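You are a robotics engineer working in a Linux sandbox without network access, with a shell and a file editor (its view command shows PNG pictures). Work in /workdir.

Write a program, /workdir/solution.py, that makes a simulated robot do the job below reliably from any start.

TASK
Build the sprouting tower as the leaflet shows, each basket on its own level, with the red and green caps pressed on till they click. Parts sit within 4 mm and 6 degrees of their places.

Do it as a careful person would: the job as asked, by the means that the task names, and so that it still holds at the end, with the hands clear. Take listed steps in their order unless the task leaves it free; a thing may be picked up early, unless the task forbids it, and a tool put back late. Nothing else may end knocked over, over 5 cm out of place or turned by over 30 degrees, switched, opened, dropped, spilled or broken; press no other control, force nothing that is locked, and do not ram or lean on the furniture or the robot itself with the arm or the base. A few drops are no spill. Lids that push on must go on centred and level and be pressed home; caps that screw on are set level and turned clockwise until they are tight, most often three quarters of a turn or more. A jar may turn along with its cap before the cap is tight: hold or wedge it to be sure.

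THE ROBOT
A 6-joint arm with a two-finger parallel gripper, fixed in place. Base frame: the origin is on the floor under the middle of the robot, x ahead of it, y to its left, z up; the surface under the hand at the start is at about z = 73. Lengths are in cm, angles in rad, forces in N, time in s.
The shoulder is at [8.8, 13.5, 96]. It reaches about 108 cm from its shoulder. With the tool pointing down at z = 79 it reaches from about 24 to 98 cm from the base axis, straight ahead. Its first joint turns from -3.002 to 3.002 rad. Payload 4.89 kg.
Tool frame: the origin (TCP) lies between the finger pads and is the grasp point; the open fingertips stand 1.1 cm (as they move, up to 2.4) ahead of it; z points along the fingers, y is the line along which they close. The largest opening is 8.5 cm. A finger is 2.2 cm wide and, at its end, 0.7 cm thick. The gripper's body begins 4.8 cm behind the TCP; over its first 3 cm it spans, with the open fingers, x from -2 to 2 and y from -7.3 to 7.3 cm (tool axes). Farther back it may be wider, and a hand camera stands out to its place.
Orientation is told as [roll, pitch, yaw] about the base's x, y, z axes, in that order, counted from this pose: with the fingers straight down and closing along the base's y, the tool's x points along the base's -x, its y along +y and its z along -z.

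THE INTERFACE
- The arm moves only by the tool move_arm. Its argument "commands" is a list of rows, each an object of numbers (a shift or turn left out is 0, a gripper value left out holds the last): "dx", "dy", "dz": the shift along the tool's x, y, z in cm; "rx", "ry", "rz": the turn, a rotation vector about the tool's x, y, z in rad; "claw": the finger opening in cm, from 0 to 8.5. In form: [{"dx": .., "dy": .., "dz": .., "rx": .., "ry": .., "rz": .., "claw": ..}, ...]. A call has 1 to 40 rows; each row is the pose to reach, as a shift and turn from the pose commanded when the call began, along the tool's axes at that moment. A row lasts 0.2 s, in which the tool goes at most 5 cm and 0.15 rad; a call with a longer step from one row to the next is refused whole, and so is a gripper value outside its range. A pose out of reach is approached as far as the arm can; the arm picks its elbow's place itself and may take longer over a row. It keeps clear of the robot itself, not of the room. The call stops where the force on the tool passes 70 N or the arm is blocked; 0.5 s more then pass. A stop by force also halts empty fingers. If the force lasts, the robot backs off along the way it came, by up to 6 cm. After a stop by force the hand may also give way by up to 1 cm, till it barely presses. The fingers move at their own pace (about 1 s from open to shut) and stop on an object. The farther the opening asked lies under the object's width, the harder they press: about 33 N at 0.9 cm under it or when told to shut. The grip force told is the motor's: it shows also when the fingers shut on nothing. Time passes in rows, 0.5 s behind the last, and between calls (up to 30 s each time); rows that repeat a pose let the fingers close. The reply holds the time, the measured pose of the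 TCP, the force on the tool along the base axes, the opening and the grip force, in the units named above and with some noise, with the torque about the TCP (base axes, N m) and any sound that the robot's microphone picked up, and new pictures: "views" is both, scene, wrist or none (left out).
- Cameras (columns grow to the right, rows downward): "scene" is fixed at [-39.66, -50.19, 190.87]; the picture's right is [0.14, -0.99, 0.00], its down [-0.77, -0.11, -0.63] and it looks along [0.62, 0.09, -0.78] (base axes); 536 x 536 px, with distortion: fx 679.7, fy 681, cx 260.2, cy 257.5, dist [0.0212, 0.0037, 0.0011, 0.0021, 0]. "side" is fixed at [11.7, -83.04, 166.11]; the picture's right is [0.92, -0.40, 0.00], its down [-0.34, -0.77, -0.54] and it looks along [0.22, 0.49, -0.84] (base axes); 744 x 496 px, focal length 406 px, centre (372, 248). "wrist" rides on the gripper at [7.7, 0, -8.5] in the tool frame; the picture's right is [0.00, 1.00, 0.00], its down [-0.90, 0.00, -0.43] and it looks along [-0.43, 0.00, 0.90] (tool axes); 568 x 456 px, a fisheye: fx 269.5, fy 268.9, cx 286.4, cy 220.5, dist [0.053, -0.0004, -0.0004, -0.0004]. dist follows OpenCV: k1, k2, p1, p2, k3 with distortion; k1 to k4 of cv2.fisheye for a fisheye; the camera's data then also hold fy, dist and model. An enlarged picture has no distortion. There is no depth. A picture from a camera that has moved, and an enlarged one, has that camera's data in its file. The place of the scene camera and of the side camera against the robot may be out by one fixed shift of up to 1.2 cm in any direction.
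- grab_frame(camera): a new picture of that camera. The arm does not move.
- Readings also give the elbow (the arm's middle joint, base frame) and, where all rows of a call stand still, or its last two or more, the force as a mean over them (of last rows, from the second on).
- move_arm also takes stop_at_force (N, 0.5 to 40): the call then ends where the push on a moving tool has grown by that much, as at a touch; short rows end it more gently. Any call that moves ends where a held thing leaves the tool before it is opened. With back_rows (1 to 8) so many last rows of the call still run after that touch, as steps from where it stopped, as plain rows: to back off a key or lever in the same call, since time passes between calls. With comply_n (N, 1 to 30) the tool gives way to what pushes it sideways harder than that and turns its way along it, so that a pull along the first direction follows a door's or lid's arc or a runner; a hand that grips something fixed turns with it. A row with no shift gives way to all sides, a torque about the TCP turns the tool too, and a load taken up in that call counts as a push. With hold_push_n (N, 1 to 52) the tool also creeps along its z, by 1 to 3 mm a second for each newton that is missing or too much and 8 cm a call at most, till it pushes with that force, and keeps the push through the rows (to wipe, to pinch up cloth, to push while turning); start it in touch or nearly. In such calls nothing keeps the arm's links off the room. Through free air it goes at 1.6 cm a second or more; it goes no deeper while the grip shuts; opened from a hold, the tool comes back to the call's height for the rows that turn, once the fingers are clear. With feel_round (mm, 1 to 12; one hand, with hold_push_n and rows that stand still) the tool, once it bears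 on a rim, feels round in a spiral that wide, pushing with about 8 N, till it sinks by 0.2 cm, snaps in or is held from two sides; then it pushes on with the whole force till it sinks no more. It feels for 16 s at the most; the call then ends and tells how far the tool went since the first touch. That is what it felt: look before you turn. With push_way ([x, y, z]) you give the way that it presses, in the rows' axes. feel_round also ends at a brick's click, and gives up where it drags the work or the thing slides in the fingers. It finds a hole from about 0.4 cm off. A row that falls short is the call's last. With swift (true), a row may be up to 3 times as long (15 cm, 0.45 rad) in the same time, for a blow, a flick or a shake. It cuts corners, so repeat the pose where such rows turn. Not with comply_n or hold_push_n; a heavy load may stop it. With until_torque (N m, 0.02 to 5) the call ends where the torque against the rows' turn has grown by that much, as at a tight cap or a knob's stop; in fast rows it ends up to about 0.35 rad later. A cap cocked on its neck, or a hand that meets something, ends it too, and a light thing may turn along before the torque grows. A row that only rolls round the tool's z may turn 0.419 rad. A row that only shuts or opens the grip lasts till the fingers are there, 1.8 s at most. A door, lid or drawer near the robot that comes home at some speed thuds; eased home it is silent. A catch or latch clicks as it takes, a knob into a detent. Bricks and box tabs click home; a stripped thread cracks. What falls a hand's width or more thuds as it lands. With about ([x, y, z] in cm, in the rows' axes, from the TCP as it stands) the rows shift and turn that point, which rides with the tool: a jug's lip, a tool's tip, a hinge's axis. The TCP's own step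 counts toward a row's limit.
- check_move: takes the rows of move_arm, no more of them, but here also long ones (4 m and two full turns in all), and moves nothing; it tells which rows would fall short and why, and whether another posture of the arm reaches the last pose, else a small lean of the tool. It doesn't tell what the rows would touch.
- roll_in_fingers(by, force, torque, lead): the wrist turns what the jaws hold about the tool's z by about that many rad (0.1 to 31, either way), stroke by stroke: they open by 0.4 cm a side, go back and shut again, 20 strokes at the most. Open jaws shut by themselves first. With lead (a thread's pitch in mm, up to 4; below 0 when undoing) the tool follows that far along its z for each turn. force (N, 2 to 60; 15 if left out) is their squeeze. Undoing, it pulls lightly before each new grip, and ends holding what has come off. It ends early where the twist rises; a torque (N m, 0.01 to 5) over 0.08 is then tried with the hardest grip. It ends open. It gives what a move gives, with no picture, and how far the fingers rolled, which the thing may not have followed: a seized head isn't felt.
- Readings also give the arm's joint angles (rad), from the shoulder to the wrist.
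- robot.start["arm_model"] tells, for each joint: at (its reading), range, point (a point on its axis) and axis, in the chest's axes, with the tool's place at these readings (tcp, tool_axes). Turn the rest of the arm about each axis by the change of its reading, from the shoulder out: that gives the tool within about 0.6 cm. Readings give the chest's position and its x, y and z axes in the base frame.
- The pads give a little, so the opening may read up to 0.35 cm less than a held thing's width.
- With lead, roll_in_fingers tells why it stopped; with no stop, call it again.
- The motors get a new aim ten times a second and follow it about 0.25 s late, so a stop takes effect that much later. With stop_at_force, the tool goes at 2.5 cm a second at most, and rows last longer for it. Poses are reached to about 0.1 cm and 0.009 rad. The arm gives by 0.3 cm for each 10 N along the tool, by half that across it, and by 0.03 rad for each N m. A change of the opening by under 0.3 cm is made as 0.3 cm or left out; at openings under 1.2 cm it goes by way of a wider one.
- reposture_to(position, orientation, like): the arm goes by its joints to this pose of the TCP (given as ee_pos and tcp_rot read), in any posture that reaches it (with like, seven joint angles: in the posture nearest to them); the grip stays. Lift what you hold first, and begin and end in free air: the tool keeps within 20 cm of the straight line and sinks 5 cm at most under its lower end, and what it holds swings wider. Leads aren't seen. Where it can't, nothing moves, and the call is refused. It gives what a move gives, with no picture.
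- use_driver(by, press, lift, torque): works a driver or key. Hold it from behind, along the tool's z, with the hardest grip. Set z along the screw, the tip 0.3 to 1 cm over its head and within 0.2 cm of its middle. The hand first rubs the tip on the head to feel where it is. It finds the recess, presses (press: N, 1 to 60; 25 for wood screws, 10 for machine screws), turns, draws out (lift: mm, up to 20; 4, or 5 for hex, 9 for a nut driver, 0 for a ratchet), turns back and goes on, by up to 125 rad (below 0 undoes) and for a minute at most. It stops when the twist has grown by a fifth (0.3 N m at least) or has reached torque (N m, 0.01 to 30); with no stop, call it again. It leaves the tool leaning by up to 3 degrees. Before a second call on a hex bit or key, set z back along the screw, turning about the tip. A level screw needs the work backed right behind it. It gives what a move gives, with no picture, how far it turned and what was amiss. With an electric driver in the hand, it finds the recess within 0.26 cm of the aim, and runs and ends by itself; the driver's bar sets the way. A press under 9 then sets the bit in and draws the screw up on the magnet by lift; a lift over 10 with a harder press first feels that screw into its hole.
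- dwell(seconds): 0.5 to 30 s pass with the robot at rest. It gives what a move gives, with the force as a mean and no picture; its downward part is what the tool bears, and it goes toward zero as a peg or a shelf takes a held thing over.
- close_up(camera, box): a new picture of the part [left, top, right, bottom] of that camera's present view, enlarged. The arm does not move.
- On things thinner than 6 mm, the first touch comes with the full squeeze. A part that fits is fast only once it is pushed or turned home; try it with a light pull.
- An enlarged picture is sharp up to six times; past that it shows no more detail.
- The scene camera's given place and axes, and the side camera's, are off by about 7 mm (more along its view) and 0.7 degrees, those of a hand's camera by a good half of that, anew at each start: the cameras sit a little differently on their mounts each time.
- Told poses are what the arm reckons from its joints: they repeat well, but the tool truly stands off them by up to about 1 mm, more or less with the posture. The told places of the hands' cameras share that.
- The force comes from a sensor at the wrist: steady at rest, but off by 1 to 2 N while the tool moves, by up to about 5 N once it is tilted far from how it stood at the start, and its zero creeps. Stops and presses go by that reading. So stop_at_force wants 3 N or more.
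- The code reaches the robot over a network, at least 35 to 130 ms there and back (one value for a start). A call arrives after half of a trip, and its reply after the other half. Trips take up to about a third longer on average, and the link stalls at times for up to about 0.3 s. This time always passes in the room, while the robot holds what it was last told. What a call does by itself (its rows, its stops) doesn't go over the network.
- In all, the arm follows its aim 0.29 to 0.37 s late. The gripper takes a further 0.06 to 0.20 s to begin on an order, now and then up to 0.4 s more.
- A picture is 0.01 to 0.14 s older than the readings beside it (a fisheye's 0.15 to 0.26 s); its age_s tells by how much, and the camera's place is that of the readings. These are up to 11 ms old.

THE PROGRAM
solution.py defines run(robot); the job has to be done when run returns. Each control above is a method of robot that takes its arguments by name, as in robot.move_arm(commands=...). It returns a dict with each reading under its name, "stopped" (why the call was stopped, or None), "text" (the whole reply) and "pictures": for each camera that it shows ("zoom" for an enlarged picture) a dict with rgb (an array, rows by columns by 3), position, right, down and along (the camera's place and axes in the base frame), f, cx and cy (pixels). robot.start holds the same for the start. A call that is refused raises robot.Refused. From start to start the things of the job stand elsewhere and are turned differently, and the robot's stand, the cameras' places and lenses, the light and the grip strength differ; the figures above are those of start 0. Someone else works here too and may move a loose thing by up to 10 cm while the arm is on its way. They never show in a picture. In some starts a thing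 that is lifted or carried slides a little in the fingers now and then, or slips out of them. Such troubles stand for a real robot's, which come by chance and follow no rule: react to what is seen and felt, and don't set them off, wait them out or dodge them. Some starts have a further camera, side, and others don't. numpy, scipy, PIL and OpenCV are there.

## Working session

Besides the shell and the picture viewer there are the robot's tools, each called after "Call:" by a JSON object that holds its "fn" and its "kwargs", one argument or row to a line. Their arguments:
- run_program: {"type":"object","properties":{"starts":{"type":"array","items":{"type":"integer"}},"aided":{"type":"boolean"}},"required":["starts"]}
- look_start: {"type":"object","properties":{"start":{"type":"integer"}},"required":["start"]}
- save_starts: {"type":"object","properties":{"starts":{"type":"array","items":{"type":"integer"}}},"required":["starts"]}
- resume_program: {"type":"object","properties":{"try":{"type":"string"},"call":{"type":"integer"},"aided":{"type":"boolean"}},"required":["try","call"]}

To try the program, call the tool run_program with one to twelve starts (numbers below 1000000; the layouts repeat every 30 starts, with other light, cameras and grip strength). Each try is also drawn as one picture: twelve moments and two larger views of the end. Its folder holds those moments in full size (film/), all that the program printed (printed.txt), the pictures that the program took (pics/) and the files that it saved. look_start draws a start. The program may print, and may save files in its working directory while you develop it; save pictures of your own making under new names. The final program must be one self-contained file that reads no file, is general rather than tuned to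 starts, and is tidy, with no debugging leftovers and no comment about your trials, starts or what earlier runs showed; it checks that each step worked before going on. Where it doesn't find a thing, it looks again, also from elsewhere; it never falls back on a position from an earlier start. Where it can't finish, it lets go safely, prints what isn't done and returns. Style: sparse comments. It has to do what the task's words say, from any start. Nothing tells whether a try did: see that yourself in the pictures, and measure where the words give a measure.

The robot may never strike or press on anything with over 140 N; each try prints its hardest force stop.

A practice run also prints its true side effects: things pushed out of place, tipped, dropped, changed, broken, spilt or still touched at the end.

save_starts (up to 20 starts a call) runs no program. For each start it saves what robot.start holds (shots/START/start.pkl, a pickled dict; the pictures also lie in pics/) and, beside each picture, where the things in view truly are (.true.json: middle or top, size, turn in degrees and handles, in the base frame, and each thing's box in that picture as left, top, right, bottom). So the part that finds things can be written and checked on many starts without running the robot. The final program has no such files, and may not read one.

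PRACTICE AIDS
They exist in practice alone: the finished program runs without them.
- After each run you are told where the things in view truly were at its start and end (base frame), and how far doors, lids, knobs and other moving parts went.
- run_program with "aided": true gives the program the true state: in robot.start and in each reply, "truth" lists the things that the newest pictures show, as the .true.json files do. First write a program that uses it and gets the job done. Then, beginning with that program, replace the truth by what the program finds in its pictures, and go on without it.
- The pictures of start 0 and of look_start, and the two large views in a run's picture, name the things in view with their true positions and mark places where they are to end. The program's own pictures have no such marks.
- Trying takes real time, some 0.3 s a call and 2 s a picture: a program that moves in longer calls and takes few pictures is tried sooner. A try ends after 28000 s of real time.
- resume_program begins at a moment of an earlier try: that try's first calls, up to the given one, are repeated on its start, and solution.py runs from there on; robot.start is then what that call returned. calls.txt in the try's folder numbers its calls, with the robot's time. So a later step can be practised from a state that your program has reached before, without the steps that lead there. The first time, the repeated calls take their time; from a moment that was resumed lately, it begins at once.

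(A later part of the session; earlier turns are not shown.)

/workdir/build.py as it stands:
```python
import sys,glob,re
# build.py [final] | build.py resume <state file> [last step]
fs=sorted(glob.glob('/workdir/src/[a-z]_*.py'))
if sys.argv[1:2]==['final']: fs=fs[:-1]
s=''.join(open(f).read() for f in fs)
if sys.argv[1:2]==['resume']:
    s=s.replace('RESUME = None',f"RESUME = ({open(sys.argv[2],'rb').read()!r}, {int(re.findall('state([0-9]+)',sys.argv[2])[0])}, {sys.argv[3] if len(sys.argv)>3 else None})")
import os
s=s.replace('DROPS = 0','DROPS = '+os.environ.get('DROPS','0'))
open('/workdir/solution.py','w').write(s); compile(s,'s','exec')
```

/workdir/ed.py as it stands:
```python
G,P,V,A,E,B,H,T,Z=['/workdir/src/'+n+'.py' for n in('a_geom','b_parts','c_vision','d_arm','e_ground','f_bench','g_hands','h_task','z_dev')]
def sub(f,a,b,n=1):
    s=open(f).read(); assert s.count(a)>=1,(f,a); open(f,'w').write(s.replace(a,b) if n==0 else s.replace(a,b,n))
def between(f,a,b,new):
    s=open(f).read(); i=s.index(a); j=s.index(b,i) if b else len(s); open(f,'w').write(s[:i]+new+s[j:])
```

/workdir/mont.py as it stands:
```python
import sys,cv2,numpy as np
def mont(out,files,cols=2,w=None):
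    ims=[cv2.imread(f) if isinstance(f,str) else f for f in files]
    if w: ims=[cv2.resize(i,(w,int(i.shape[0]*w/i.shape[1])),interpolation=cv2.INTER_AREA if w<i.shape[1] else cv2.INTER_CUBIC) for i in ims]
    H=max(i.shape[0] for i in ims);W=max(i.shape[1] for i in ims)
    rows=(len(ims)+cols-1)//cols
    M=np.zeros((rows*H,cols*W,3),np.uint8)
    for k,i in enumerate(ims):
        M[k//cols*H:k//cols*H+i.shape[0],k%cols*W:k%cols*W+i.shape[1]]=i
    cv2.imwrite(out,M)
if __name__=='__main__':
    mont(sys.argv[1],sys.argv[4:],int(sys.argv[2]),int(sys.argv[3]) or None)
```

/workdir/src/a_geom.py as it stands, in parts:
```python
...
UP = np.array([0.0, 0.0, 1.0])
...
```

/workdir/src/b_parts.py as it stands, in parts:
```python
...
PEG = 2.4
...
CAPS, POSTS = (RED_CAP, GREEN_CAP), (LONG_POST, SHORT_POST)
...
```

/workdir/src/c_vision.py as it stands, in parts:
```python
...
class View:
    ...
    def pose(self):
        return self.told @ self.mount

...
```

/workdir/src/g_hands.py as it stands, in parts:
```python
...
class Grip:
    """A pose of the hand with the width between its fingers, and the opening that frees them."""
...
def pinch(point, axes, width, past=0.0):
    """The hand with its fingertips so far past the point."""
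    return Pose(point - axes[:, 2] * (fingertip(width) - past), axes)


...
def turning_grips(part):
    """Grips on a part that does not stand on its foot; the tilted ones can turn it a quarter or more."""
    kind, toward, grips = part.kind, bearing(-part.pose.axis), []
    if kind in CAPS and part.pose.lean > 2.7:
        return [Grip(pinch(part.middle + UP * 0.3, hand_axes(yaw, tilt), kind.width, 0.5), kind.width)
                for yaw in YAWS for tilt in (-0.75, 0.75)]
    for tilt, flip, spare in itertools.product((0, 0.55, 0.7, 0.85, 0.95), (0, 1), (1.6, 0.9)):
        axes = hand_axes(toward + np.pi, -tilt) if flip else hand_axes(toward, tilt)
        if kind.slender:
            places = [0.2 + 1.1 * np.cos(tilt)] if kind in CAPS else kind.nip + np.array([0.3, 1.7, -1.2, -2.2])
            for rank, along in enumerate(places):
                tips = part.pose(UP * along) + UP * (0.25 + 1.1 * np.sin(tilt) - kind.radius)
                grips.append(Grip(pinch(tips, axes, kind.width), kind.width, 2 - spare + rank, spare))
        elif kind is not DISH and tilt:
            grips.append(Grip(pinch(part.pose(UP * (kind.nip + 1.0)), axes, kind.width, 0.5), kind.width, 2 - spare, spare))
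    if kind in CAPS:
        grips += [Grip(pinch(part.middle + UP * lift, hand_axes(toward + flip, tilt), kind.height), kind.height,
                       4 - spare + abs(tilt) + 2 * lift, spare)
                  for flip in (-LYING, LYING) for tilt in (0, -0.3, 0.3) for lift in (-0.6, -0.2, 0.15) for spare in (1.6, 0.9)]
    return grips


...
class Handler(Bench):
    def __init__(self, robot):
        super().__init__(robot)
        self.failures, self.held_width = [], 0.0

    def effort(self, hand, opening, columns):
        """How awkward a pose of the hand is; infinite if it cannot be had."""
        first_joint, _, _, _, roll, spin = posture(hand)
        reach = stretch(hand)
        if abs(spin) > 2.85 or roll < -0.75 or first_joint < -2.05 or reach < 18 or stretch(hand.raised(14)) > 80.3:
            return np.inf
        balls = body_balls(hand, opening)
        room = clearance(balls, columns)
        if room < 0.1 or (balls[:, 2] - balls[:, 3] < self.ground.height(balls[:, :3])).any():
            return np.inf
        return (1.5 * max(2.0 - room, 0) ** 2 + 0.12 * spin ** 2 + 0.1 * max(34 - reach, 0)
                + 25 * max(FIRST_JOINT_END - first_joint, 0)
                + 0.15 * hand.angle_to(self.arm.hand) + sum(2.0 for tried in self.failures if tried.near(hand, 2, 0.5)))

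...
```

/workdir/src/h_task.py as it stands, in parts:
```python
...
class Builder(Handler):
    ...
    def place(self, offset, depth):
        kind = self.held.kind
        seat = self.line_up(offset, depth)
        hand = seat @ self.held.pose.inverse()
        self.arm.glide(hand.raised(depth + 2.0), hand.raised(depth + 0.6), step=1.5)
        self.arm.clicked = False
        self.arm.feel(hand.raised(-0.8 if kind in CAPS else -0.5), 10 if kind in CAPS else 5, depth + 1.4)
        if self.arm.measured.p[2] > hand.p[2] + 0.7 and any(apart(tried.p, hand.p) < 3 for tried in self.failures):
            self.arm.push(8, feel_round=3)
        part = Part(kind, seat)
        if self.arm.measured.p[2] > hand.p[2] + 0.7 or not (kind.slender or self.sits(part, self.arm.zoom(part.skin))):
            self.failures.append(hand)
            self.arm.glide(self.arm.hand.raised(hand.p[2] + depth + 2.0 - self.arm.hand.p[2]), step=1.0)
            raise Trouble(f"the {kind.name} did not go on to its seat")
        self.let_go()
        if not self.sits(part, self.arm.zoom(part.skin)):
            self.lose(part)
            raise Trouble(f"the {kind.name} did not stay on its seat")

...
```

View /workdir/runs/012_start8/film.png

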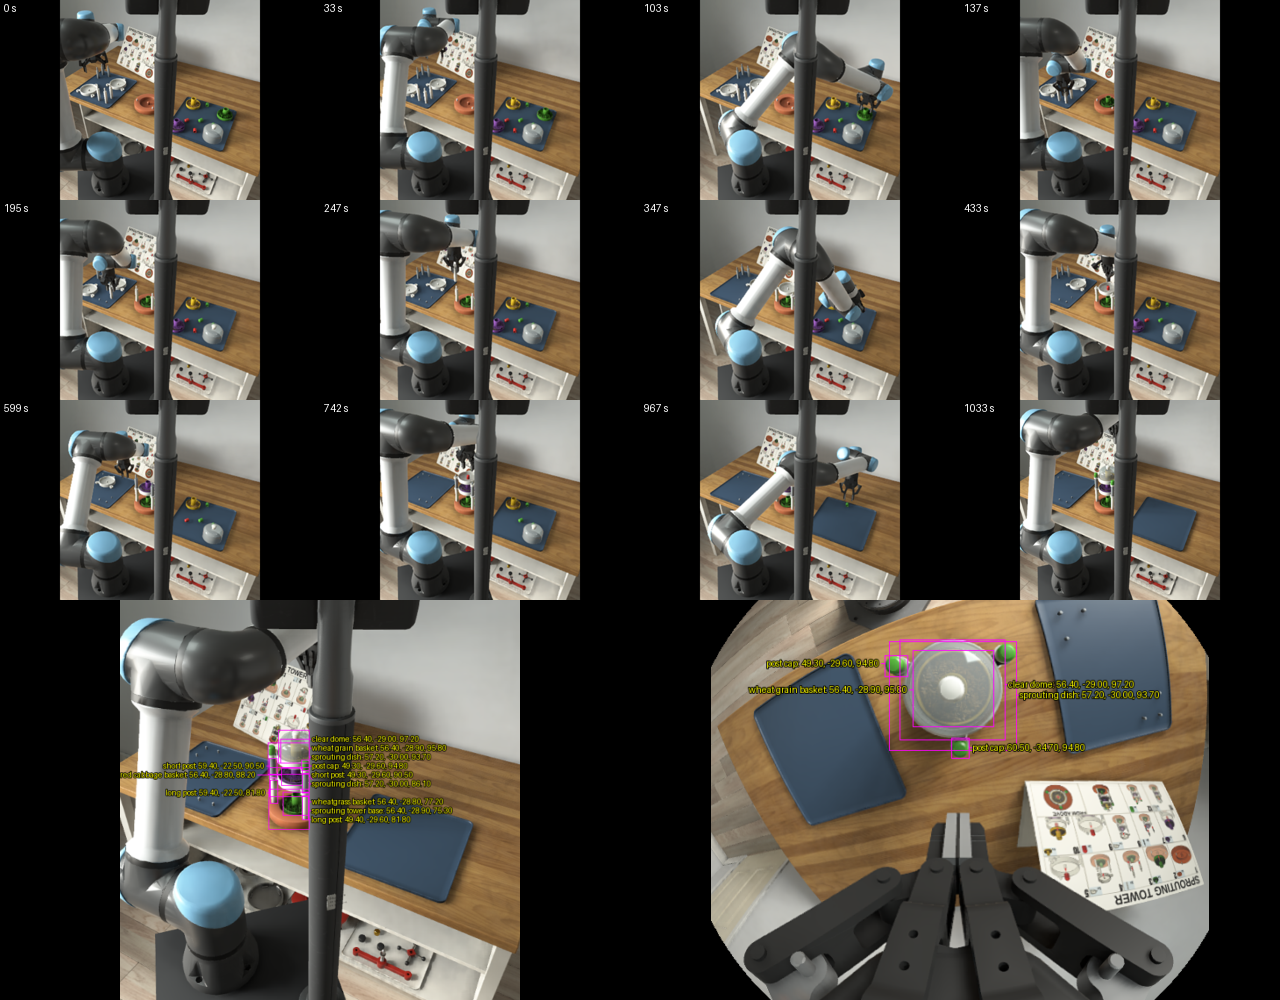

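```bash
cd /workdir; grep -n "" runs/012_start9/log.txt | sed -n '/\[413\]/,/\[470\]/p' | cut -c1-220 | head -50; ls runs/012_start9/o04[12]*.jpg runs/012_start9/o046*.jpg; ls runs/012_start9/state*
```

```text
208:[413] move 0.89 t 554.7 [ 64.3  -23.78  90.64] F [0.0, 0.2, 0.6] w 0.96 0.0 
209:[413] DEV DROP short post 8 [ 64.33 -23.83  89.34]
210:[414] lost short post [ 64.32 -23.82  91.32]
211:[418]  TRUE lost short post [([85.2, -15.8, 78.0], 0), ([69.1, -25.1, 74.8], 90), ([81.3, -19.7, 78.0], 0)]
212:[418]  hits [('short p', 0.7, [68.8, -24.8, 75.5], 1.6), ('short p', 0.61, [63.0, -22.2, 80.3], 0.0), ('short p', 0.58, [48.6, -34.8, 88.1], 1.6), ('short p', 0.54, [68.2, -21.6, 76.3], 1.6)]
213:[420]  fit study short post 1 0.58 [ 72.11 -21.74  75.53] d [0.06 0.62 0.01] [ 0.   0.  -2.2] view 420
214:[420]  fit study short post 1 0.64 [ 72.12 -21.72  75.6 ] d [-0.02 -0.01  0.07] [-0.   2.9  0.4] view 420
215:[420] took in [('short post', [69.2, -25.1, 74.9], 1.6)]
216:[420]  hits []
217:[422] move 3.4000000000000004 t 570.7 [ 73.66 -26.54  88.13] F [-0.6, -0.2, 0.7] w 3.44 0.0 
218:[425]  fit study short post 1 0.85 [ 81.35 -19.69  73.48] d [-0.03 -0.02 -0.02] [ 0.  0. -0.] view 425
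219:[425]  fit study short post 1 0.84 [ 81.38 -19.69  73.48] d [-0.02 -0.02 -0.  ] [-0.2  0.2  0. ] view 425
220:[428] move {'stop_at_force': 5} t 581.6 [ 81.37 -19.7   79.33] F [-0.5, 0.1, 0.3] w 3.44 0.0 
221:[429] move 0.9 t 583.1 [ 81.37 -19.7   79.33] F [-0.5, 0.0, 0.4] w 1.76 20.8 
222:[430] picked short post posture [-0.43 76.72 82.35  0.    0.    0.69] stretch 68
223:[433]  fit check_hold short post 1 0.70 [ 44.98 -27.94  90.07] d [ 0.    0.03 -0.01] [-0.5  0.1 -0. ] view 433
224:[433]  TRUE hold short post slid [ 0.05 -0.04 -0.04] left [ 0.05 -0.02 -0.03] tilt 1 est 1
225:[433]  fit line_up pin 7 0.79 [ 44.87 -28.03  76.2 ] d [-0.05 -0.08  0.  ] [0. 0. 0.] view 433
226:[433] seat [ 44.87 -28.03  86.  ] hand z 91.82
227:[435] move {'stop_at_force': 5} t 597.8 [ 44.85 -28.01  91.81] F [0.1, 0.0, 1.0] w 1.76 20.7 stopped in row 19: touch
228:[436] move 2.76 t 599.4 [ 44.86 -28.01  91.81] F [-0.1, 0.3, 0.8] w 2.72 0.1 
229:[438]  fit sits short post 1 0.82 [ 44.84 -27.97  85.95] d [-0.03  0.06 -0.05] [ 0.2 -0.1 -0. ] view 438
230:[438] === state saved; tower 8 short post real 698 sim 602.0
231:[440] move 3.4000000000000004 t 604.5 [ 44.91 -28.07  98.86] F [-0.6, 0.1, -0.1] w 3.44 0.2 
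232:[443]  fit study short post 1 0.84 [ 85.28 -15.87  73.46] d [-0.05  0.01 -0.04] [-0.  0.  0.] view 443
233:[443]  fit study short post 1 0.83 [ 85.28 -15.87  73.5 ] d [-0.   -0.    0.03] [0.  0.2 0. ] view 443
234:[446] move {'stop_at_force': 5} t 616.2 [ 85.29 -15.89  79.34] F [-0.9, -0.1, 1.0] w 3.44 0.0 
235:[447] move 0.9 t 617.8 [ 85.29 -15.89  79.33] F [-0.8, -0.2, 1.0] w 1.73 21.2 
236:[448] picked short post posture [-0.36 79.72 82.33  0.    0.   -0.68] stretch 71
237:[451]  fit check_hold short post 1 0.69 [ 35.92 -36.4   90.22] d [-0.01  0.02 -0.02] [0.3 0.1 0. ] view 451
238:[451]  TRUE hold short post slid [-0.01  0.01  0.  ] left [ 0.02 -0.04  0.02] tilt 0 est 0
239:[451]  fit line_up pin 8 0.86 [ 44.93 -27.97  76.2 ] d [0.06 0.06 0.  ] [-0.   0.   0.1] view 451
240:[451] seat [ 35.96 -36.38  86.  ] hand z 91.81
241:[453] move {'stop_at_force': 5} t 633.1 [ 35.91 -36.44  91.81] F [-0.7, 0.2, 1.3] w 1.73 21.5 stopped in row 19: touch
242:[454] move 2.73 t 634.5 [ 35.91 -36.44  91.81] F [-0.7, 0.2, 0.8] w 2.72 0.1 
243:[456]  fit sits short post 1 0.81 [ 35.94 -36.38  85.98] d [-0.02 -0.   -0.02] [0.2 0.1 0. ] view 456
244:[456] === state saved; tower 9 short post real 747 sim 637.1
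245:[458]  fit study short post 1 0.68 [ 72.16 -21.78  75.16] d [ 0.03  0.03 -0.01] [-0.  -0.  -0.1] view 458
246:[458]  fit study short post 1 0.67 [ 72.18 -21.81  74.83] d [ 0.02  0.03 -0.33] [-0.  -2.5 -0.3] view 458
247:[461] move 2.7 t 643.9 [ 74.02 -27.03  86.9 ] F [-1.1, -0.6, 0.4] w 2.72 0.1 
248:[464]  fit study short post 1 0.60 [ 72.13 -21.82  75.15] d [ 0.06  0.01 -0.02] [ 0.   0.  -0.4] view 464
249:[464]  fit study short post 1 0.78 [ 72.15 -21.78  74.8 ] d [-0.04 -0.01 -0.36] [-0.  -2.6  0.1] view 464
250:[464] TROUBLE in pick the short post cannot be taken
251:[467]  fit study short post 1 0.70 [ 72.17 -21.84  74.85] d [-0.06  0.05 -0.03] [-0. -0. -0.] view 467
252:[467]  fit study short post 1 0.70 [ 72.17 -21.84  74.82] d [-0.    0.   -0.03] [-0. -0.  0.] view 467
253:[467] TROUBLE in pick the short post cannot be taken
254:[470]  fit study short post 1 0.72 [ 72.17 -21.84  74.84] d [ 0.   -0.   -0.03] [-0. -0.  0.] view 470
runs/012_start9/o0420.jpg
runs/012_start9/o0425.jpg
runs/012_start9/o0464.jpg
runs/012_start9/o0467.jpg
runs/012_start9/state0035.pkl
runs/012_start9/state0054.pkl
runs/012_start9/state0072.pkl
runs/012_start9/state0090.pkl
runs/012_start9/state0108.pkl
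runs/012_start9/state0148.pkl
runs/012_start9/state0359.pkl
runs/012_start9/state0399.pkl
runs/012_start9/state0438.pkl
runs/012_start9/state0456.pkl
```

```bash
cd /workdir; python mont.py tmp/m.png 3 420 runs/012_start9/o0420.jpg runs/012_start9/o0464.jpg runs/012_start9/o0467.jpg; sed -n '/^\[148\]/,/^\[359\]/p' runs/012_start9/log.txt | cut -c1-170 | awk '{k=$2; if(k=="check"){c++; if(c%25==1)print} else print}' | head -60
```

```text
[148]  fit sits dish 1 0.88 [ 42.83 -34.7   85.07] d [0.05 0.   0.07] [ 0.  -0.1 -0.3] view 148
[148] === state saved; tower 5 dish real 340 sim 298.7
[150]  fit study red cap 1 0.94 [ 30.69 -59.39  74.43] d [0.06 0.01 0.  ] [-0.  -0.  -0.6] view 150
[150]  fit study red cap 1 0.58 [ 32.68 -58.11  74.44] d [-0.03  0.01  0.01] [-0.  -0.  -0.6] view 150
[177] move 4.0 t 308.3 [ 33.99 -63.96  83.57] F [0.3, 0.1, 0.3] w 4.0 0.1 
[180]  fit study red cap 1 0.96 [ 30.65 -59.42  74.43] d [-0.05  0.    0.03] [ 0.  -0.   0.1] view 180
[180]  fit study red cap 1 0.58 [ 32.64 -58.14  74.43] d [ 0.08 -0.    0.03] [ 0.  -0.   0.1] view 180
[208] move {'stop_at_force': 5} t 319.0 [ 31.69 -58.82  76.2 ] F [-0.2, 0.2, 0.3] w 4.0 0.1 
[209] move 1.5 t 320.8 [ 31.68 -58.84  76.21] F [-0.3, -0.2, 0.4] w 2.4 24.2 
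[210] picked red cap posture [-1.37 62.69 79.19 -0.   -0.    0.37] stretch 53
[214] move 1.5 t 327.8 [ 26.71 -71.85  79.52] F [0.4, -0.1, 0.2] w 1.52 0.0 
[214] DEV DROP red cap 5 [ 26.7  -71.78  77.71]
[215] lost red cap [ 26.73 -71.79  79.77]
[219]  TRUE lost red cap [([29.3, -65.7, 74.4], 90), ([40.1, -57.1, 74.4], 90)]
[219]  hits [('red cap', 0.9, [29.3, -65.7, 74.3], 1.6), ('red cap', 0.7, [39.6, -57.5, 76.1], 1.6), ('red cap', 0.46, [28.7, -65.9, 74.3], 1.6), ('red cap', 0.3, [40.5, 
[221]  fit study red cap 1 0.94 [ 28.26 -66.32  74.31] d [-0.    0.01  0.02] [-0.  -0.  -0.3] view 221
[221]  fit study red cap 1 0.63 [ 30.28 -65.07  74.32] d [0.03 0.   0.02] [-0.  -0.  -0.4] view 221
[221] took in [('red cap', [29.3, -65.7, 74.4], 1.6)]
[221]  hits []
[223]  fit study red cap 1 0.54 [ 39.65 -56.02  74.45] d [-0.22  0.02  0.02] [ 0.   0.  -0.4] view 223
[223]  fit study red cap 1 0.95 [ 40.58 -58.22  74.42] d [ 0.23 -0.   -0.01] [-0.   0.  -0.3] view 223
[250] move 4.0 t 346.6 [ 43.13 -62.14  83.25] F [0.2, -0.1, 0.4] w 4.03 0.1 
[253]  fit study red cap 1 0.97 [ 40.58 -58.22  74.44] d [0.01 0.   0.04] [-0.   0.   0.1] view 253
[253]  fit study red cap 1 0.58 [ 39.65 -56.04  74.44] d [ 0.02 -0.    0.04] [0. 0. 0.] view 253
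[281] move {'stop_at_force': 5} t 359.8 [ 40.08 -57.09  76.99] F [0.2, -0.2, 0.9] w 4.03 0.1 
[282] move 1.5 t 361.6 [ 40.08 -57.1   76.99] F [0.3, 0.3, 1.3] w 2.37 23.9 
[283] picked red cap posture [-1.24 65.19 79.97  0.   -0.   -1.5 ] stretch 56
[286]  fit check_hold red cap 1 0.83 [ 36.75 -56.31  77.42] d [ 0.01 -0.04 -0.01] [-0.  0.  0.] view 286
[286]  TRUE hold red cap slid [ 0.01 -0.05  0.01] left [ 0.   -0.01  0.02] tilt 90 est 90
[287] move {'stop_at_force': 4} t 370.3 [ 35.76 -55.65  76.97] F [-0.4, -0.4, 1.0] w 2.37 23.5 stopped in row 13: touch
[288] move 3.37 t 371.6 [ 35.76 -55.65  76.98] F [-0.5, -0.4, 1.0] w 3.33 0.1 
[291]  fit study red cap 1 0.94 [ 36.77 -56.26  74.38] d [ 0.    0.05 -0.  ] [ 0.   0.  -0.1] view 291
[291]  fit study red cap 1 0.56 [ 34.71 -55.06  74.41] d [ 0.01 -0.04  0.02] [-0.   0.  -0.1] view 291
[307] move 3.4000000000000004 t 381.3 [ 38.44 -60.58  83.57] F [0.2, -0.2, 0.9] w 3.33 0.1 
[311]  fit study red cap 1 0.97 [ 36.75 -56.24  74.43] d [ 0.03 -0.01  0.03] [ 0.  -0.  -0.1] view 311
[311]  fit study red cap 1 0.58 [ 34.71 -55.05  74.45] d [0.01 0.01 0.05] [ 0.  0. -0.] view 311
[324] move {'stop_at_force': 5} t 395.8 [ 34.53 -54.95  76.3 ] F [1.6, 0.1, 0.7] w 3.33 0.0 
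[325] move 0.9 t 397.6 [ 34.53 -54.96  76.31] F [1.9, 0.2, 0.7] w 1.79 23.9 
[326] picked red cap posture [-1.54 47.6  79.31 -0.42  0.58 -2.26] stretch 39
[330]  fit check_hold red cap 1 0.78 [ 35.78 -55.76  76.52] d [-0.04 -0.03  0.06] [-0.  -0.6  0. ] view 330
[330]  TRUE hold red cap slid [-0.01  0.02  0.05] left [0.02 0.05 0.01] tilt 2 est 1
[331] move {'stop_at_force': 4} t 412.5 [ 33.9  -55.72  76.21] F [1.9, -0.4, 1.7] w 1.79 23.3 stopped in row 13: touch
[332] move 2.79 t 413.9 [ 33.9  -55.72  76.21] F [2.1, -0.3, 1.5] w 2.8 0.1 
[335] move 3.4000000000000004 t 417.8 [ 33.92 -55.71  79.87] F [1.9, 0.1, 0.4] w 3.39 0.0 
[339]  fit study red cap 1 0.91 [ 35.73 -55.77  73.49] d [-0.09 -0.02 -0.01] [-0. -0. -0.] view 339
[339]  fit study red cap 1 0.89 [ 35.82 -55.68  75.83] d [-0.    0.08 -0.07] [-0.  0. -0.] view 339
[342] move {'stop_at_force': 5} t 431.1 [ 35.71 -55.8   76.89] F [-0.2, -0.3, 0.9] w 3.39 0.0 
[343] move 0.9 t 433.0 [ 35.71 -55.81  76.89] F [-0.3, -0.2, 1.1] w 1.76 25.0 
[344] picked red cap posture [-1.3  61.78 79.84  0.    0.   -1.06] stretch 52
[347]  fit check_hold red cap 1 0.87 [ 42.78 -34.78  89.52] d [-0.06 -0.   -0.04] [ 0.  -1.1 -0. ] view 347
[347]  TRUE hold red cap slid [ 0.03  0.01 -0.01] left [0.06 0.01 0.03] tilt 0 est 1
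[347]  fit line_up base 8 0.83 [ 42.81 -34.73  73.  ] d [ 0.04 -0.03  0.  ] [-0.   0.  -0.3] view 347
[347] seat [ 42.81 -34.73  85.4 ] hand z 88.75
[349] move {'stop_at_force': 10} t 445.9 [ 42.83 -34.84  88.9 ] F [0.2, -0.4, 1.5] w 1.76 25.5 stopped in row 20: touch
[350] move 2.76 t 447.5 [ 42.83 -34.84  88.9 ] F [-0.1, -0.4, 0.6] w 2.8 0.1 
[352]  fit sits red cap 1 0.67 [ 42.86 -34.73  85.47] d [0.05 0.   0.07] [ 1.7 -0.1  0. ] view 352
[354] move 0.0 t 451.9 [ 42.82 -34.83  91.83] F [-0.2, -0.9, -0.3] w 0.0 22.9 
[356] move {'stop_at_force': 5} t 456.0 [ 42.85 -34.71  90.33] F [-0.1, -0.6, 1.5] w 0.0 18.9 stopped in row 11: touch
[357] move {'hold_push_n': 22, 'push_way': [0.0, 0.0029999955000020247, 0.9999955000033749]} t 458.4 [ 42.89 -34.79  90.28] F [-1.0, 2.5, 22.2] w 0.0 18.9 
[358] move {'hold_push_n': 36, 'push_way': [0.003999989333341867, 0.0, 0.9999920000106666]} t 460.8 [ 42.89 -34.76  90.17] F [-3.0, 4.1, 36.7] w 0.0 18.6 heard: snap
```

View /workdir/tmp/m.png

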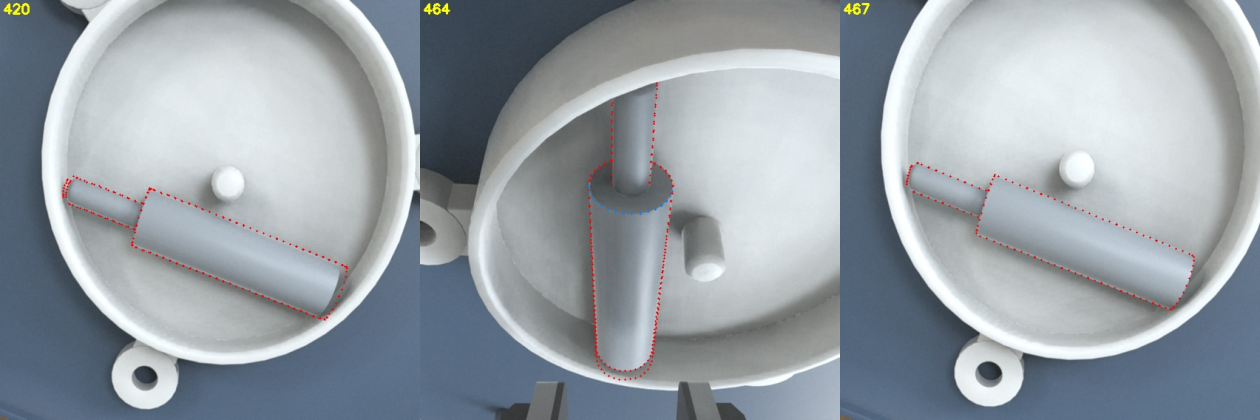

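```bash
cd /workdir; python - <<'EOF'
from ed import *
sub(H,'''    for tilt, flip, spare in itertools.product((0, 0.55, 0.7, 0.85, 0.95), (0, 1), (1.6, 0.9)):''','''    for tilt, flip, spare in itertools.product((0, 0.55, 0.7, 0.85, 0.95), (0, 1), (1.6, 0.9, 0.5)):''')
sub(H,'''            places = [0.2 + 1.1 * np.cos(tilt)] if kind in CAPS else kind.nip + np.array([0.3, 1.7, -1.2, -2.2])
            for rank, along in enumerate(places):
                tips = part.pose(UP * along) + UP * (0.25 + 1.1 * np.sin(tilt) - kind.radius)
                grips.append(Grip(pinch(tips, axes, kind.width), kind.width, 2 - spare + rank, spare))
''','''            places = [0.2 + 1.1 * np.cos(tilt)] if kind in CAPS else np.arange(1.2, kind.height - PEG, 0.5)
            for along in places:
                tips = part.pose(UP * along) + UP * (0.25 + 1.1 * np.sin(tilt) - kind.radius)
                cost = 3 / spare + abs(along - kind.nip - 0.5) * (kind in POSTS)
                grips.append(Grip(pinch(tips, axes, kind.width), kind.width, cost, spare))
''')
sub(H,'''kind.width, 0.5), kind.width, 2 - spare, spare))''','''kind.width, 0.5), kind.width, 3 / spare, spare))''')
sub(H,'''                       4 - spare + abs(tilt) + 2 * lift, spare)''','''                       2 + 3 / spare + abs(tilt) + 2 * lift, spare)''')
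sub(H,'''        self.failures, self.held_width = [], 0.0''','''        self.failures, self.held_width, self.least_room = [], 0.0, 0.1''')
sub(H,'''        if room < 0.1 or''','''        if room < self.least_room or''')
sub(T,'''        self.arm.clicked = False
        if self.held and (setbacks''','''        self.arm.clicked, self.least_room = False, 0.1 - 0.07 * max(setbacks - 2, 0)
        if self.held and (setbacks''')
EOF
python build.py resume runs/012_start9/state0456.pkl 10
```

```text
(no output)
```

Call:
{"fn": "resume_program", "kwargs": {
  "try": "runs/012_start9",
  "call": 456,
  "aided": true
}}

```text
start 9: the program ran to its end; ended at 804 s after 110 calls; force stops 0; side effects: none; picture: runs/013_start9/film.png
truly, at the start (base frame, cm): sprouting tower base middle [42.8, -34.7, 75.3], turned -17.0 degrees; wheatgrass basket middle [22.1, -74.8, 76.3], turned 95.0 degrees; long post middle [50.6, -13.3, 79.1], turned -136.0 degrees; long post middle [54.5, -17.3, 79.1], turned -136.0 degrees; long post middle [54.5, -9.5, 79.1], turned -136.0 degrees; sprouting dish middle [67.6, -4.9, 74.6], turned -136.0 degrees; red cabbage basket middle [22.6, -46.7, 76.3], turned -135.0 degrees; short post middle [85.2, -15.8, 78.0], turned -136.0 degrees; short post middle [81.4, -11.9, 78.0], turned -136.0 degrees; short post middle [81.3, -19.7, 78.0], turned -136.0 degrees; sprouting dish middle [68.7, -24.7, 74.6], turned -136.0 degrees; wheat grain basket middle [36.6, -65.3, 76.3], turned -20.0 degrees; clear dome middle [12.2, -56.0, 77.7], turned -99.0 degrees; siphon cap middle [31.7, -58.8, 74.4], turned 123.0 degrees; siphon cap middle [40.1, -57.1, 74.4], turned -157.0 degrees; post cap middle [18.0, -64.2, 74.5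], turned 33.0 degrees
truly, at the end (base frame, cm): sprouting tower base middle [42.8, -34.7, 75.3], turned -17.0 degrees; wheatgrass basket middle [42.8, -34.7, 77.2], turned 108.0 degrees; long post middle [44.8, -27.9, 81.8], turned -123.0 degrees; long post middle [47.7, -39.9, 81.8], turned 163.0 degrees; long post middle [35.9, -36.3, 81.8], turned -138.0 degrees; sprouting dish middle [43.7, -35.7, 86.1], turned -137.0 degrees; red cabbage basket middle [42.8, -34.8, 88.2], turned 162.0 degrees; short post middle [35.9, -36.4, 90.5], turned -152.0 degrees; short post middle [47.7, -40.0, 90.5], turned 106.0 degrees; short post middle [44.8, -27.9, 90.5], turned 118.0 degrees; sprouting dish middle [68.7, -24.7, 74.6], turned -136.0 degrees; wheat grain basket middle [36.6, -65.3, 76.3], turned -20.0 degrees; clear dome middle [12.2, -56.0, 77.7], turned -99.0 degrees; siphon cap middle [29.3, -65.7, 74.4], turned 122.0 degrees; siphon cap middle [42.8, -34.8, 86.6], turned 134.0 degrees; post cap middle [18.0, -64.2, 74.5], turned 33.0 degrees
[467] TROUBLE in pick the short post cannot be taken
[470] TROUBLE in pick the short post cannot be taken
[473] TROUBLE in pick the short post cannot be taken
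[478] found tower [ 42.82 -34.76  73.  ] 1.276
real 767 steps done 10
```

```bash
cd /workdir; DROPS=0.2 python build.py
```

```text
(no output)
```

Call:
{"fn": "run_program", "kwargs": {
  "starts": [10,11,12,13],
  "aided": true
}}

```text
start 10: the program ran to its end; ended at 258 s after 496 calls; force stops 0; side effects: none; picture: runs/014_start10/film.png
truly, at the start (base frame, cm): sprouting tower base middle [52.3, -28.2, 75.3], turned 44.0 degrees; wheatgrass basket middle [35.0, -71.1, 76.3], turned -135.0 degrees; long post middle [59.4, -12.4, 79.1], turned -136.0 degrees; long post middle [63.2, -16.4, 79.1], turned -136.0 degrees; long post middle [63.4, -8.6, 79.1], turned -136.0 degrees; sprouting dish middle [75.4, -1.3, 74.6], turned -126.0 degrees; red cabbage basket middle [33.2, -43.1, 76.3], turned -135.0 degrees; short post middle [94.0, -15.1, 78.0], turned -136.0 degrees; short post middle [90.2, -11.1, 78.0], turned -136.0 degrees; short post middle [90.1, -18.9, 78.0], turned -136.0 degrees; sprouting dish middle [77.5, -23.9, 74.6], turned -136.0 degrees; wheat grain basket middle [48.1, -58.0, 76.3], turned -135.0 degrees; clear dome middle [20.9, -56.2, 77.7], turned -135.0 degrees; siphon cap middle [39.1, -47.2, 74.4], turned 109.0 degrees; siphon cap middle [39.5, -61.4, 74.4], turned -75.0 degrees; post cap middle [31.3, -61.5, 74.5], turned -147.0 degrees
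truly, at the end (base frame, cm): sprouting tower base middle [52.3, -28.2, 75.3], turned 44.0 degrees; wheatgrass basket middle [56.0, -41.5, 76.1], turned -11.0 degrees; long post middle [59.4, -12.4, 79.1], turned -136.0 degrees; long post middle [63.2, -16.4, 79.1], turned -136.0 degrees; long post middle [63.4, -8.6, 79.1], turned -136.0 degrees; sprouting dish middle [75.4, -1.3, 74.6], turned -126.0 degrees; red cabbage basket middle [33.2, -43.1, 76.3], turned -135.0 degrees; short post middle [94.0, -15.1, 78.0], turned -136.0 degrees; short post middle [90.2, -11.1, 78.0], turned -136.0 degrees; short post middle [90.1, -18.9, 78.0], turned -136.0 degrees; sprouting dish middle [77.5, -23.9, 74.6], turned -136.0 degrees; wheat grain basket middle [48.1, -58.0, 76.3], turned -135.0 degrees; clear dome middle [20.9, -56.2, 77.7], turned -135.0 degrees; siphon cap middle [39.1, -47.2, 74.4], turned 109.0 degrees; siphon cap middle [39.5, -61.4, 74.4], turned -75.0 degrees; post cap middle [31.3, -61.5, 74.5], turned -147.0 degrees
[47] DEV DROP green basket 10 [ 50.8  -46.92  84.25]
[48] lost green basket [ 50.77 -46.91  86.27]
[54] took in [('green basket', [56.0, -41.4, 76.3], 2.4)]
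[92] TROUBLE in pick the green basket cannot be taken
[131] TROUBLE in pick the green basket cannot be taken
[136] found tower [ 52.34 -28.17  73.  ] 0.245
[174] TROUBLE in pick the green basket cannot be taken
[213] TROUBLE in pick the green basket cannot be taken
[252] TROUBLE in pick the green basket cannot be taken
[291] TROUBLE in pick the green basket cannot be taken
[296] found tower [ 52.35 -28.18  73.  ] 0.246
[334] TROUBLE in pick the green basket cannot be taken
[373] TROUBLE in pick the green basket cannot be taken
[412] TROUBLE in pick the green basket cannot be taken
[451] TROUBLE in pick the green basket cannot be taken
[456] found tower [ 52.34 -28.18  73.  ] 0.244
[494] TROUBLE in pick the green basket cannot be taken
Stopped: the green basket cannot be taken. Not done: green basket, long post, long post, long post, dish, red cap, purple basket, short post, short post, short post, dish, red cap, yellow basket, dome, green cap, green cap, green cap.
real 295 steps done 0

start 11: the program ran to its end; ended at 1218 s after 896 calls; force stops 0; side effects: none; picture: runs/014_start11/film.png
truly, at the start (base frame, cm): sprouting tower base middle [53.2, -24.0, 75.3], turned -140.0 degrees; wheatgrass basket middle [34.7, -59.9, 76.3], turned 44.0 degrees; long post middle [53.6, -2.4, 79.1], turned -135.0 degrees; long post middle [57.5, -6.3, 79.1], turned -135.0 degrees; long post middle [57.5, 1.5, 79.1], turned -135.0 degrees; sprouting dish middle [70.5, 6.2, 74.6], turned -135.0 degrees; red cabbage basket middle [30.5, -36.4, 76.3], turned -37.0 degrees; short post middle [88.3, -4.5, 78.0], turned -135.0 degrees; short post middle [84.4, -0.6, 78.0], turned -135.0 degrees; short post middle [84.4, -8.4, 78.0], turned -135.0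 degrees; sprouting dish middle [71.9, -13.6, 74.6], turned -135.0 degrees; wheat grain basket middle [41.6, -49.6, 76.3], turned -53.0 degrees; clear dome middle [15.2, -46.3, 77.7], turned 53.0 degrees; siphon cap middle [26.0, -50.4, 74.4], turned 68.0 degrees; siphon cap middle [30.0, -53.6, 74.4], turned -65.0 degrees; post cap middle [23.0, -53.6, 74.5], turned -40.0 degrees
truly, at the end (base frame, cm): sprouting tower base middle [53.2, -24.0, 75.3], turned -140.0 degrees; wheatgrass basket middle [53.1, -24.0, 77.2], turned 39.0 degrees; long post middle [55.6, -17.4, 81.8], turned -140.0 degrees; long post middle [57.8, -29.5, 81.8], turned -87.0 degrees; long post middle [46.2, -25.3, 81.8], turned -155.0 degrees; sprouting dish middle [54.1, -25.1, 86.1], turned -140.0 degrees; red cabbage basket middle [53.2, -24.0, 88.2], turned -27.0 degrees; short post middle [57.8, -29.5, 90.5], turned -95.0 degrees; short post middle [55.6, -17.4, 90.5], turned -170.0 degrees; short post middle [46.2, -25.3, 90.5], turned -154.0 degrees; sprouting dish middle [54.0, -25.0, 93.7], turned -140.0 degrees; wheat grain basket middle [53.2, -24.1, 95.8], turned -43.0 degrees; clear dome middle [53.2, -24.0, 97.2], turned 63.0 degrees; siphon cap middle [53.2, -24.0, 94.2], turned 40.0 degrees; siphon cap middle [53.3, -24.1, 86.6], turned -109.0 degrees; post cap middle [55.6, -17.4, 94.8], turned 61.0 degrees
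[106] DEV DROP long post 2 [ 54.93 -25.71  94.37]
[107] lost long post [ 54.92 -25.71  96.4 ]
[113] took in [('long post', [52.0, -30.2, 81.8], 0.0)]
[145] DEV DROP dish 10 [ 60.49 -17.46  91.02]
[146] lost dish [ 60.49 -17.43  92.99]
[152] took in [('dish', [62.5, -13.0, 75.9], 0.2)]
[260] DEV DROP red cap 5 [ 31.89 -58.69  78.79]
[261] lost red cap [ 31.89 -58.66  80.81]
[267] took in [('red cap', [32.4, -60.1, 74.4], 1.6)]
[661] DEV DROP green cap 7 [ 39.55 -47.84  81.55]
[662] lost green cap [ 39.57 -47.93  83.47]
[668] took in [('green cap', [39.7, -49.7, 74.7], 0.0)]
[783] TROUBLE in pick the green cap does not hold still
[828] DEV DROP green cap 15 [ 54.72 -34.43 101.05]
[829] lost green cap [ 54.72 -34.42 103.01]
[849] took in [('green cap', [54.5, -38.3, 74.0], 1.6)]
real 1742 steps done 17

start 12: the program ran to its end; ended at 1064 s after 665 calls; force stops 0; side effects: none; picture: runs/014_start12/film.png
truly, at the start (base frame, cm): sprouting tower base middle [46.7, -26.1, 75.3], turned 73.0 degrees; wheatgrass basket middle [26.2, -63.9, 76.3], turned -107.0 degrees; long post middle [51.9, -4.5, 79.1], turned -133.0 degrees; long post middle [55.9, -8.3, 79.1], turned -133.0 degrees; long post middle [55.7, -0.5, 79.1], turned -133.0 degrees; sprouting dish middle [68.6, 6.8, 74.6], turned -131.0 degrees; red cabbage basket middle [23.9, -35.1, 76.3], turned 40.0 degrees; short post middle [86.6, -5.7, 78.0], turned -133.0 degrees; short post middle [82.6, -1.9, 78.0], turned -133.0 degrees; short post middle [82.8, -9.7, 78.0], turned -133.0 degrees; sprouting dish middle [70.5, -15.2, 74.6], turned -133.0 degrees; wheat grain basket middle [40.2, -47.3, 76.3], turned -172.0 degrees; clear dome middle [16.0, -48.5, 77.7], turned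 -138.0 degrees; siphon cap middle [28.1, -47.7, 74.4], turned 46.0 degrees; siphon cap middle [7.5, -50.5, 74.4], turned 27.0 degrees; post cap middle [30.5, -52.3, 74.5], turned -40.0 degrees
truly, at the end (base frame, cm): sprouting tower base middle [46.7, -26.1, 75.3], turned 73.0 degrees; wheatgrass basket middle [46.7, -26.1, 77.2], turned -109.0 degrees; long post middle [51.8, -21.3, 81.8], turned -165.0 degrees; long post middle [48.3, -33.0, 81.8], turned -105.0 degrees; long post middle [39.9, -24.0, 81.8], turned -136.0 degrees; sprouting dish middle [47.0, -27.4, 86.1], turned -167.0 degrees; red cabbage basket middle [46.7, -26.1, 88.2], turned 38.0 degrees; short post middle [48.3, -33.0, 90.5], turned -105.0 degrees; short post middle [51.9, -21.2, 90.5], turned -135.0 degrees; short post middle [39.9, -24.0, 90.5], turned -121.0 degrees; sprouting dish middle [47.0, -27.4, 93.7], turned -167.0 degrees; wheat grain basket middle [46.6, -26.3, 95.8], turned 155.0 degrees; clear dome middle [39.0, -39.5, 77.2], turned 124.0 degrees; siphon cap middle [46.7, -26.2, 94.2], turned 138.0 degrees; post cap middle [30.5, -52.3, 74.5], turned -40.0 degrees; post cap middle [19.5, -58.1, 74.5], turned -81.0 degrees
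[122] DEV DROP dish 1 [66.73  2.78 80.09]
[123] lost dish [66.71  2.81 82.14]
[129] took in [('dish', [67.4, 7.2, 74.6], 0.0)]
[291] DEV DROP short post 8 [ 66.52 -20.56  93.63]
[292] lost short post [ 66.51 -20.55  95.6 ]
[298] took in [('short post', [71.7, -17.8, 78.5], 0.0)]
[414] DEV DROP yellow basket 8 [ 45.74 -37.63 100.36]
[415] lost yellow basket [ 45.72 -37.6  102.38]
[421] took in [('yellow basket', [44.0, -40.9, 76.1], 0.1)]
[454] DEV DROP dome 17 [ 48.09 -28.89 105.35]
[455] lost dome [ 48.11 -28.83 107.32]
[465] took in [('dome', [38.5, -39.2, 77.2], 2.4)]
[481] TROUBLE in pick the fingers met something over the dome
[498] TROUBLE in pick the fingers met something over the dome
[503] found tower [ 46.72 -26.09  73.  ] 0.749
[519] TROUBLE in pick the fingers met something over the dome
[536] TROUBLE in pick the fingers met something over the dome
[553] TROUBLE in pick the fingers met something over the dome
[570] TROUBLE in pick the fingers met something over the dome
[575] found tower [ 46.72 -26.1   73.  ] 0.749
[591] TROUBLE in pick the fingers met something over the dome
[608] TROUBLE in pick the fingers met something over the dome
[625] TROUBLE in pick the fingers met something over the dome
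[642] TROUBLE in pick the fingers met something over the dome
[647] found tower [ 46.71 -26.09  73.  ] 0.75
[663] TROUBLE in pick the fingers met something over the dome
Stopped: the fingers met something over the dome. Not done: dome, green cap, green cap, green cap.
real 1356 steps done 13

start 13: the program ran to its end; ended at 654 s after 339 calls; force stops 0; side effects: none; picture: runs/014_start13/film.png
truly, at the start (base frame, cm): sprouting tower base middle [48.6, -28.3, 75.3], turned 172.0 degrees; wheatgrass basket middle [31.2, -63.4, 76.3], turned -62.0 degrees; long post middle [53.8, -4.8, 79.1], turned -133.0 degrees; long post middle [57.8, -8.6, 79.1], turned -133.0 degrees; long post middle [57.6, -0.8, 79.1], turned -133.0 degrees; sprouting dish middle [70.4, 4.3, 74.6], turned -133.0 degrees; red cabbage basket middle [25.5, -38.2, 76.3], turned 74.0 degrees; short post middle [88.5, -5.9, 78.0], turned -133.0 degrees; short post middle [84.5, -2.1, 78.0], turned -133.0 degrees; short post middle [84.7, -9.9, 78.0], turned -133.0 degrees; sprouting dish middle [72.4, -15.4, 74.6], turned -133.0 degrees; wheat grain basket middle [41.0, -50.9, 76.3], turned -135.0 degrees; clear dome middle [13.8, -49.1, 77.7], turned -135.0 degrees; siphon cap middle [33.0, -45.0, 74.4], turned -123.0 degrees; siphon cap middle [21.8, -46.3, 74.4], turned 63.0 degrees; post cap middle [24.0, -51.2, 74.5], turned 12.0 degrees
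truly, at the end (base frame, cm): sprouting tower base middle [48.6, -28.3, 75.3], turned 172.0 degrees; wheatgrass basket middle [48.5, -28.2, 77.2], turned -55.0 degrees; long post middle [55.1, -25.7, 81.8], turned 145.0 degrees; long post middle [47.5, -35.3, 81.8], turned -128.0 degrees; long post middle [43.0, -23.8, 81.8], turned -127.0 degrees; sprouting dish middle [48.4, -29.6, 86.1], turned 171.0 degrees; red cabbage basket middle [48.5, -28.2, 88.2], turned 80.0 degrees; short post middle [47.5, -35.3, 90.5], turned -127.0 degrees; short post middle [55.2, -25.6, 90.5], turned -156.0 degrees; short post middle [43.1, -23.9, 90.5], turned -171.0 degrees; sprouting dish middle [69.0, -32.0, 74.1], turned 172.0 degrees; wheat grain basket middle [41.0, -50.9, 76.3], turned -135.0 degrees; clear dome middle [13.8, -49.1, 77.7], turned -135.0 degrees; siphon cap middle [33.0, -45.0, 74.4], turned -123.0 degrees; siphon cap middle [48.6, -28.3, 86.6], turned 128.0 degrees; post cap middle [24.0, -51.2, 74.5], turned 12.0 degrees
[68] DEV DROP long post 10 [ 55.57 -21.8   88.02]
[69] lost long post [ 55.53 -21.78  90.  ]
[77] took in [('long post', [55.7, -16.8, 78.6], 0.0)]
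[282] DEV DROP dish 15 [ 51.01 -30.28  98.66]
[283] lost dish [ 51.03 -30.26 100.66]
[293] took in [('dish', [68.9, -33.3, 74.1], 3.1)]
[295] TROUBLE in pick the dish cannot be taken
[298] TROUBLE in pick the dish cannot be taken
[303] found tower [ 48.62 -28.29  73.  ] 0.37
[305] TROUBLE in pick the dish cannot be taken
[308] TROUBLE in pick the dish cannot be taken
[311] TROUBLE in pick the dish cannot be taken
[314] TROUBLE in pick the dish cannot be taken
[319] found tower [ 48.63 -28.31  73.  ] 0.374
[321] TROUBLE in pick the dish cannot be taken
[324] TROUBLE in pick the dish cannot be taken
[327] TROUBLE in pick the dish cannot be taken
[330] TROUBLE in pick the dish cannot be taken
[335] found tower [ 48.66 -28.31  73.  ] 0.367
[337] TROUBLE in pick the dish cannot be taken
Stopped: the dish cannot be taken. Not done: dish, red cap, yellow basket, dome, green cap, green cap, green cap.
real 835 steps done 10
```

```bash
cd /workdir; grep -B3 -A2 "left the tool" runs/*/log.txt | cut -c1-230; ls runs/014_start10/o00[5-9]*.jpg runs/014_start12/o04[6-8]*.jpg runs/014_start13/o029*.jpg; sed -n '/^\[465\]/,/^\[481\]/p' runs/014_start12/log.txt | cut -c1-200
```

```text
runs/008_start1/log.txt-[48] move {'stop_at_force': 5} t 111.0 [52.11  0.2  81.53] F [0.6, 0.0, -0.1] w 3.43 0.0 
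runs/008_start1/log.txt-[49] move 0.9 t 112.5 [52.12  0.2  81.53] F [0.3, 0.1, -0.1] w 1.8 29.3 
runs/008_start1/log.txt-[50] picked long post posture [-0.29 44.13 84.54 -0.   -0.    0.29] stretch 36
runs/008_start1/log.txt:[52] move  t 115.7 [52.56 -3.83 95.33] F [0.8, 0.2, -0.1] w 0.84 0.1 stopped in row 7: the held thing left the tool; the commanded pose is now the measured one
runs/008_start1/log.txt:[52] TROUBLE in travel the arm stopped on its way: stopped in row 7: the held thing left the tool; the commanded pose is now the measured one
runs/008_start1/log.txt-[53] lost long post [52.51 -3.8  94.88]
runs/008_start1/log.txt-[57] took in [('long post', [45.0, -2.6, 74.0], 1.6)]
--
runs/010_start2/log.txt-[132] move {'stop_at_force': 5} t 256.5 [ 25.29 -46.05  76.75] F [0.4, 0.4, 1.5] w 3.39 0.0 
runs/010_start2/log.txt-[133] move 0.9 t 258.2 [ 25.29 -46.05  76.75] F [0.4, 0.3, 1.5] w 1.76 23.1 
runs/010_start2/log.txt-[134] picked red cap posture [-1.19 51.   79.79  0.05 -0.55  1.47] stretch 41
runs/010_start2/log.txt:[136] move  t 266.7 [72.1   3.36 79.27] F [-1.1, -0.8, 1.2] w 0.23 0.2 stopped in row 32: the held thing left the tool; the commanded pose is now the measured one
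runs/010_start2/log.txt:[136] TROUBLE in travel the arm stopped on its way: stopped in row 32: the held thing left the tool; the commanded pose is now the measured one
runs/010_start2/log.txt-[137] lost red cap [73.6   2.48 79.73]
runs/010_start2/log.txt-[143]  fit study red cap 1 0.71 [78.81  0.   74.39] d [-0.09  0.03  0.  ] [ 0. -0.  1.] view 143
--
runs/010_start4/log.txt-[118]  fit check_hold long post 1 0.51 [80.82 -9.78 76.38] d [-0.04 -0.06  0.14] [-0.8  0.2  0. ] view 118
runs/010_start4/log.txt-[118]  fit check_hold long post 1 0.51 [80.95 -9.89 75.8 ] d [-0.3   0.    0.69] [-1.1 -0.4  0. ] view 118
runs/010_start4/log.txt-[118] TROUBLE in check_hold the long post is not seen in the hand
runs/010_start4/log.txt:[119] move  t 233.1 [ 81.37 -10.72  87.58] F [-0.1, -0.4, -0.1] w 0.92 0.0 stopped in row 5: the held thing left the tool; the commanded pose is now the measured one
runs/010_start4/log.txt-[119] lost long post [80.78 -9.61 84.01]
runs/010_start4/log.txt-[120] move {'stop_at_force': 4} t 238.8 [ 81.41 -10.72  76.11] F [0.8, -0.4, 1.0] w 0.92 0.3 stopped in row 26: touch
runs/014_start10/o0054.jpg
runs/014_start10/o0056.jpg
runs/014_start10/o0095.jpg
runs/014_start12/o0463.jpg
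runs/014_start12/o0465.jpg
runs/014_start12/o0467.jpg
runs/014_start12/o0475.jpg
runs/014_start12/o0484.jpg
runs/014_start13/o0291.jpg
runs/014_start13/o0293.jpg
runs/014_start13/o0295.jpg
runs/014_start13/o0298.jpg
[465]  fit study dome 1 0.65 [ 40.15 -37.01  80.15] d [-0.03 -0.08  0.04] [-0.   0.   0.6] view 465
[465]  fit study dome 1 0.89 [ 40.1  -37.06  80.37] d [ 0.07 -0.01  0.22] [0.  2.9 0.2] view 465
[465] took in [('dome', [38.5, -39.2, 77.2], 2.4)]
[467]  fit study dome 1 0.88 [ 40.11 -37.08  80.4 ] d [ 0.01  0.03 -0.03] [ 0. -0.  0.] view 467
[472] move 4.0 t 817.0 [ 41.91 -43.3   89.07] F [0.2, 0.4, 0.4] w 4.08 0.0 
[475]  fit study dome 1 0.83 [ 40.1  -37.1   80.37] d [ 0.03  0.01 -0.06] [ 0. -0.  0.] view 475
[475]  fit study dome 1 0.79 [ 40.11 -37.1   80.32] d [-0.01  0.01 -0.05] [ 0.  -0.3 -0.2] view 475
[481] move {'stop_at_force': 5} t 828.2 [ 36.36 -41.95  83.97] F [-0.4, 0.3, -0.6] w 4.08 0.3 stopped in row 10: touch
```

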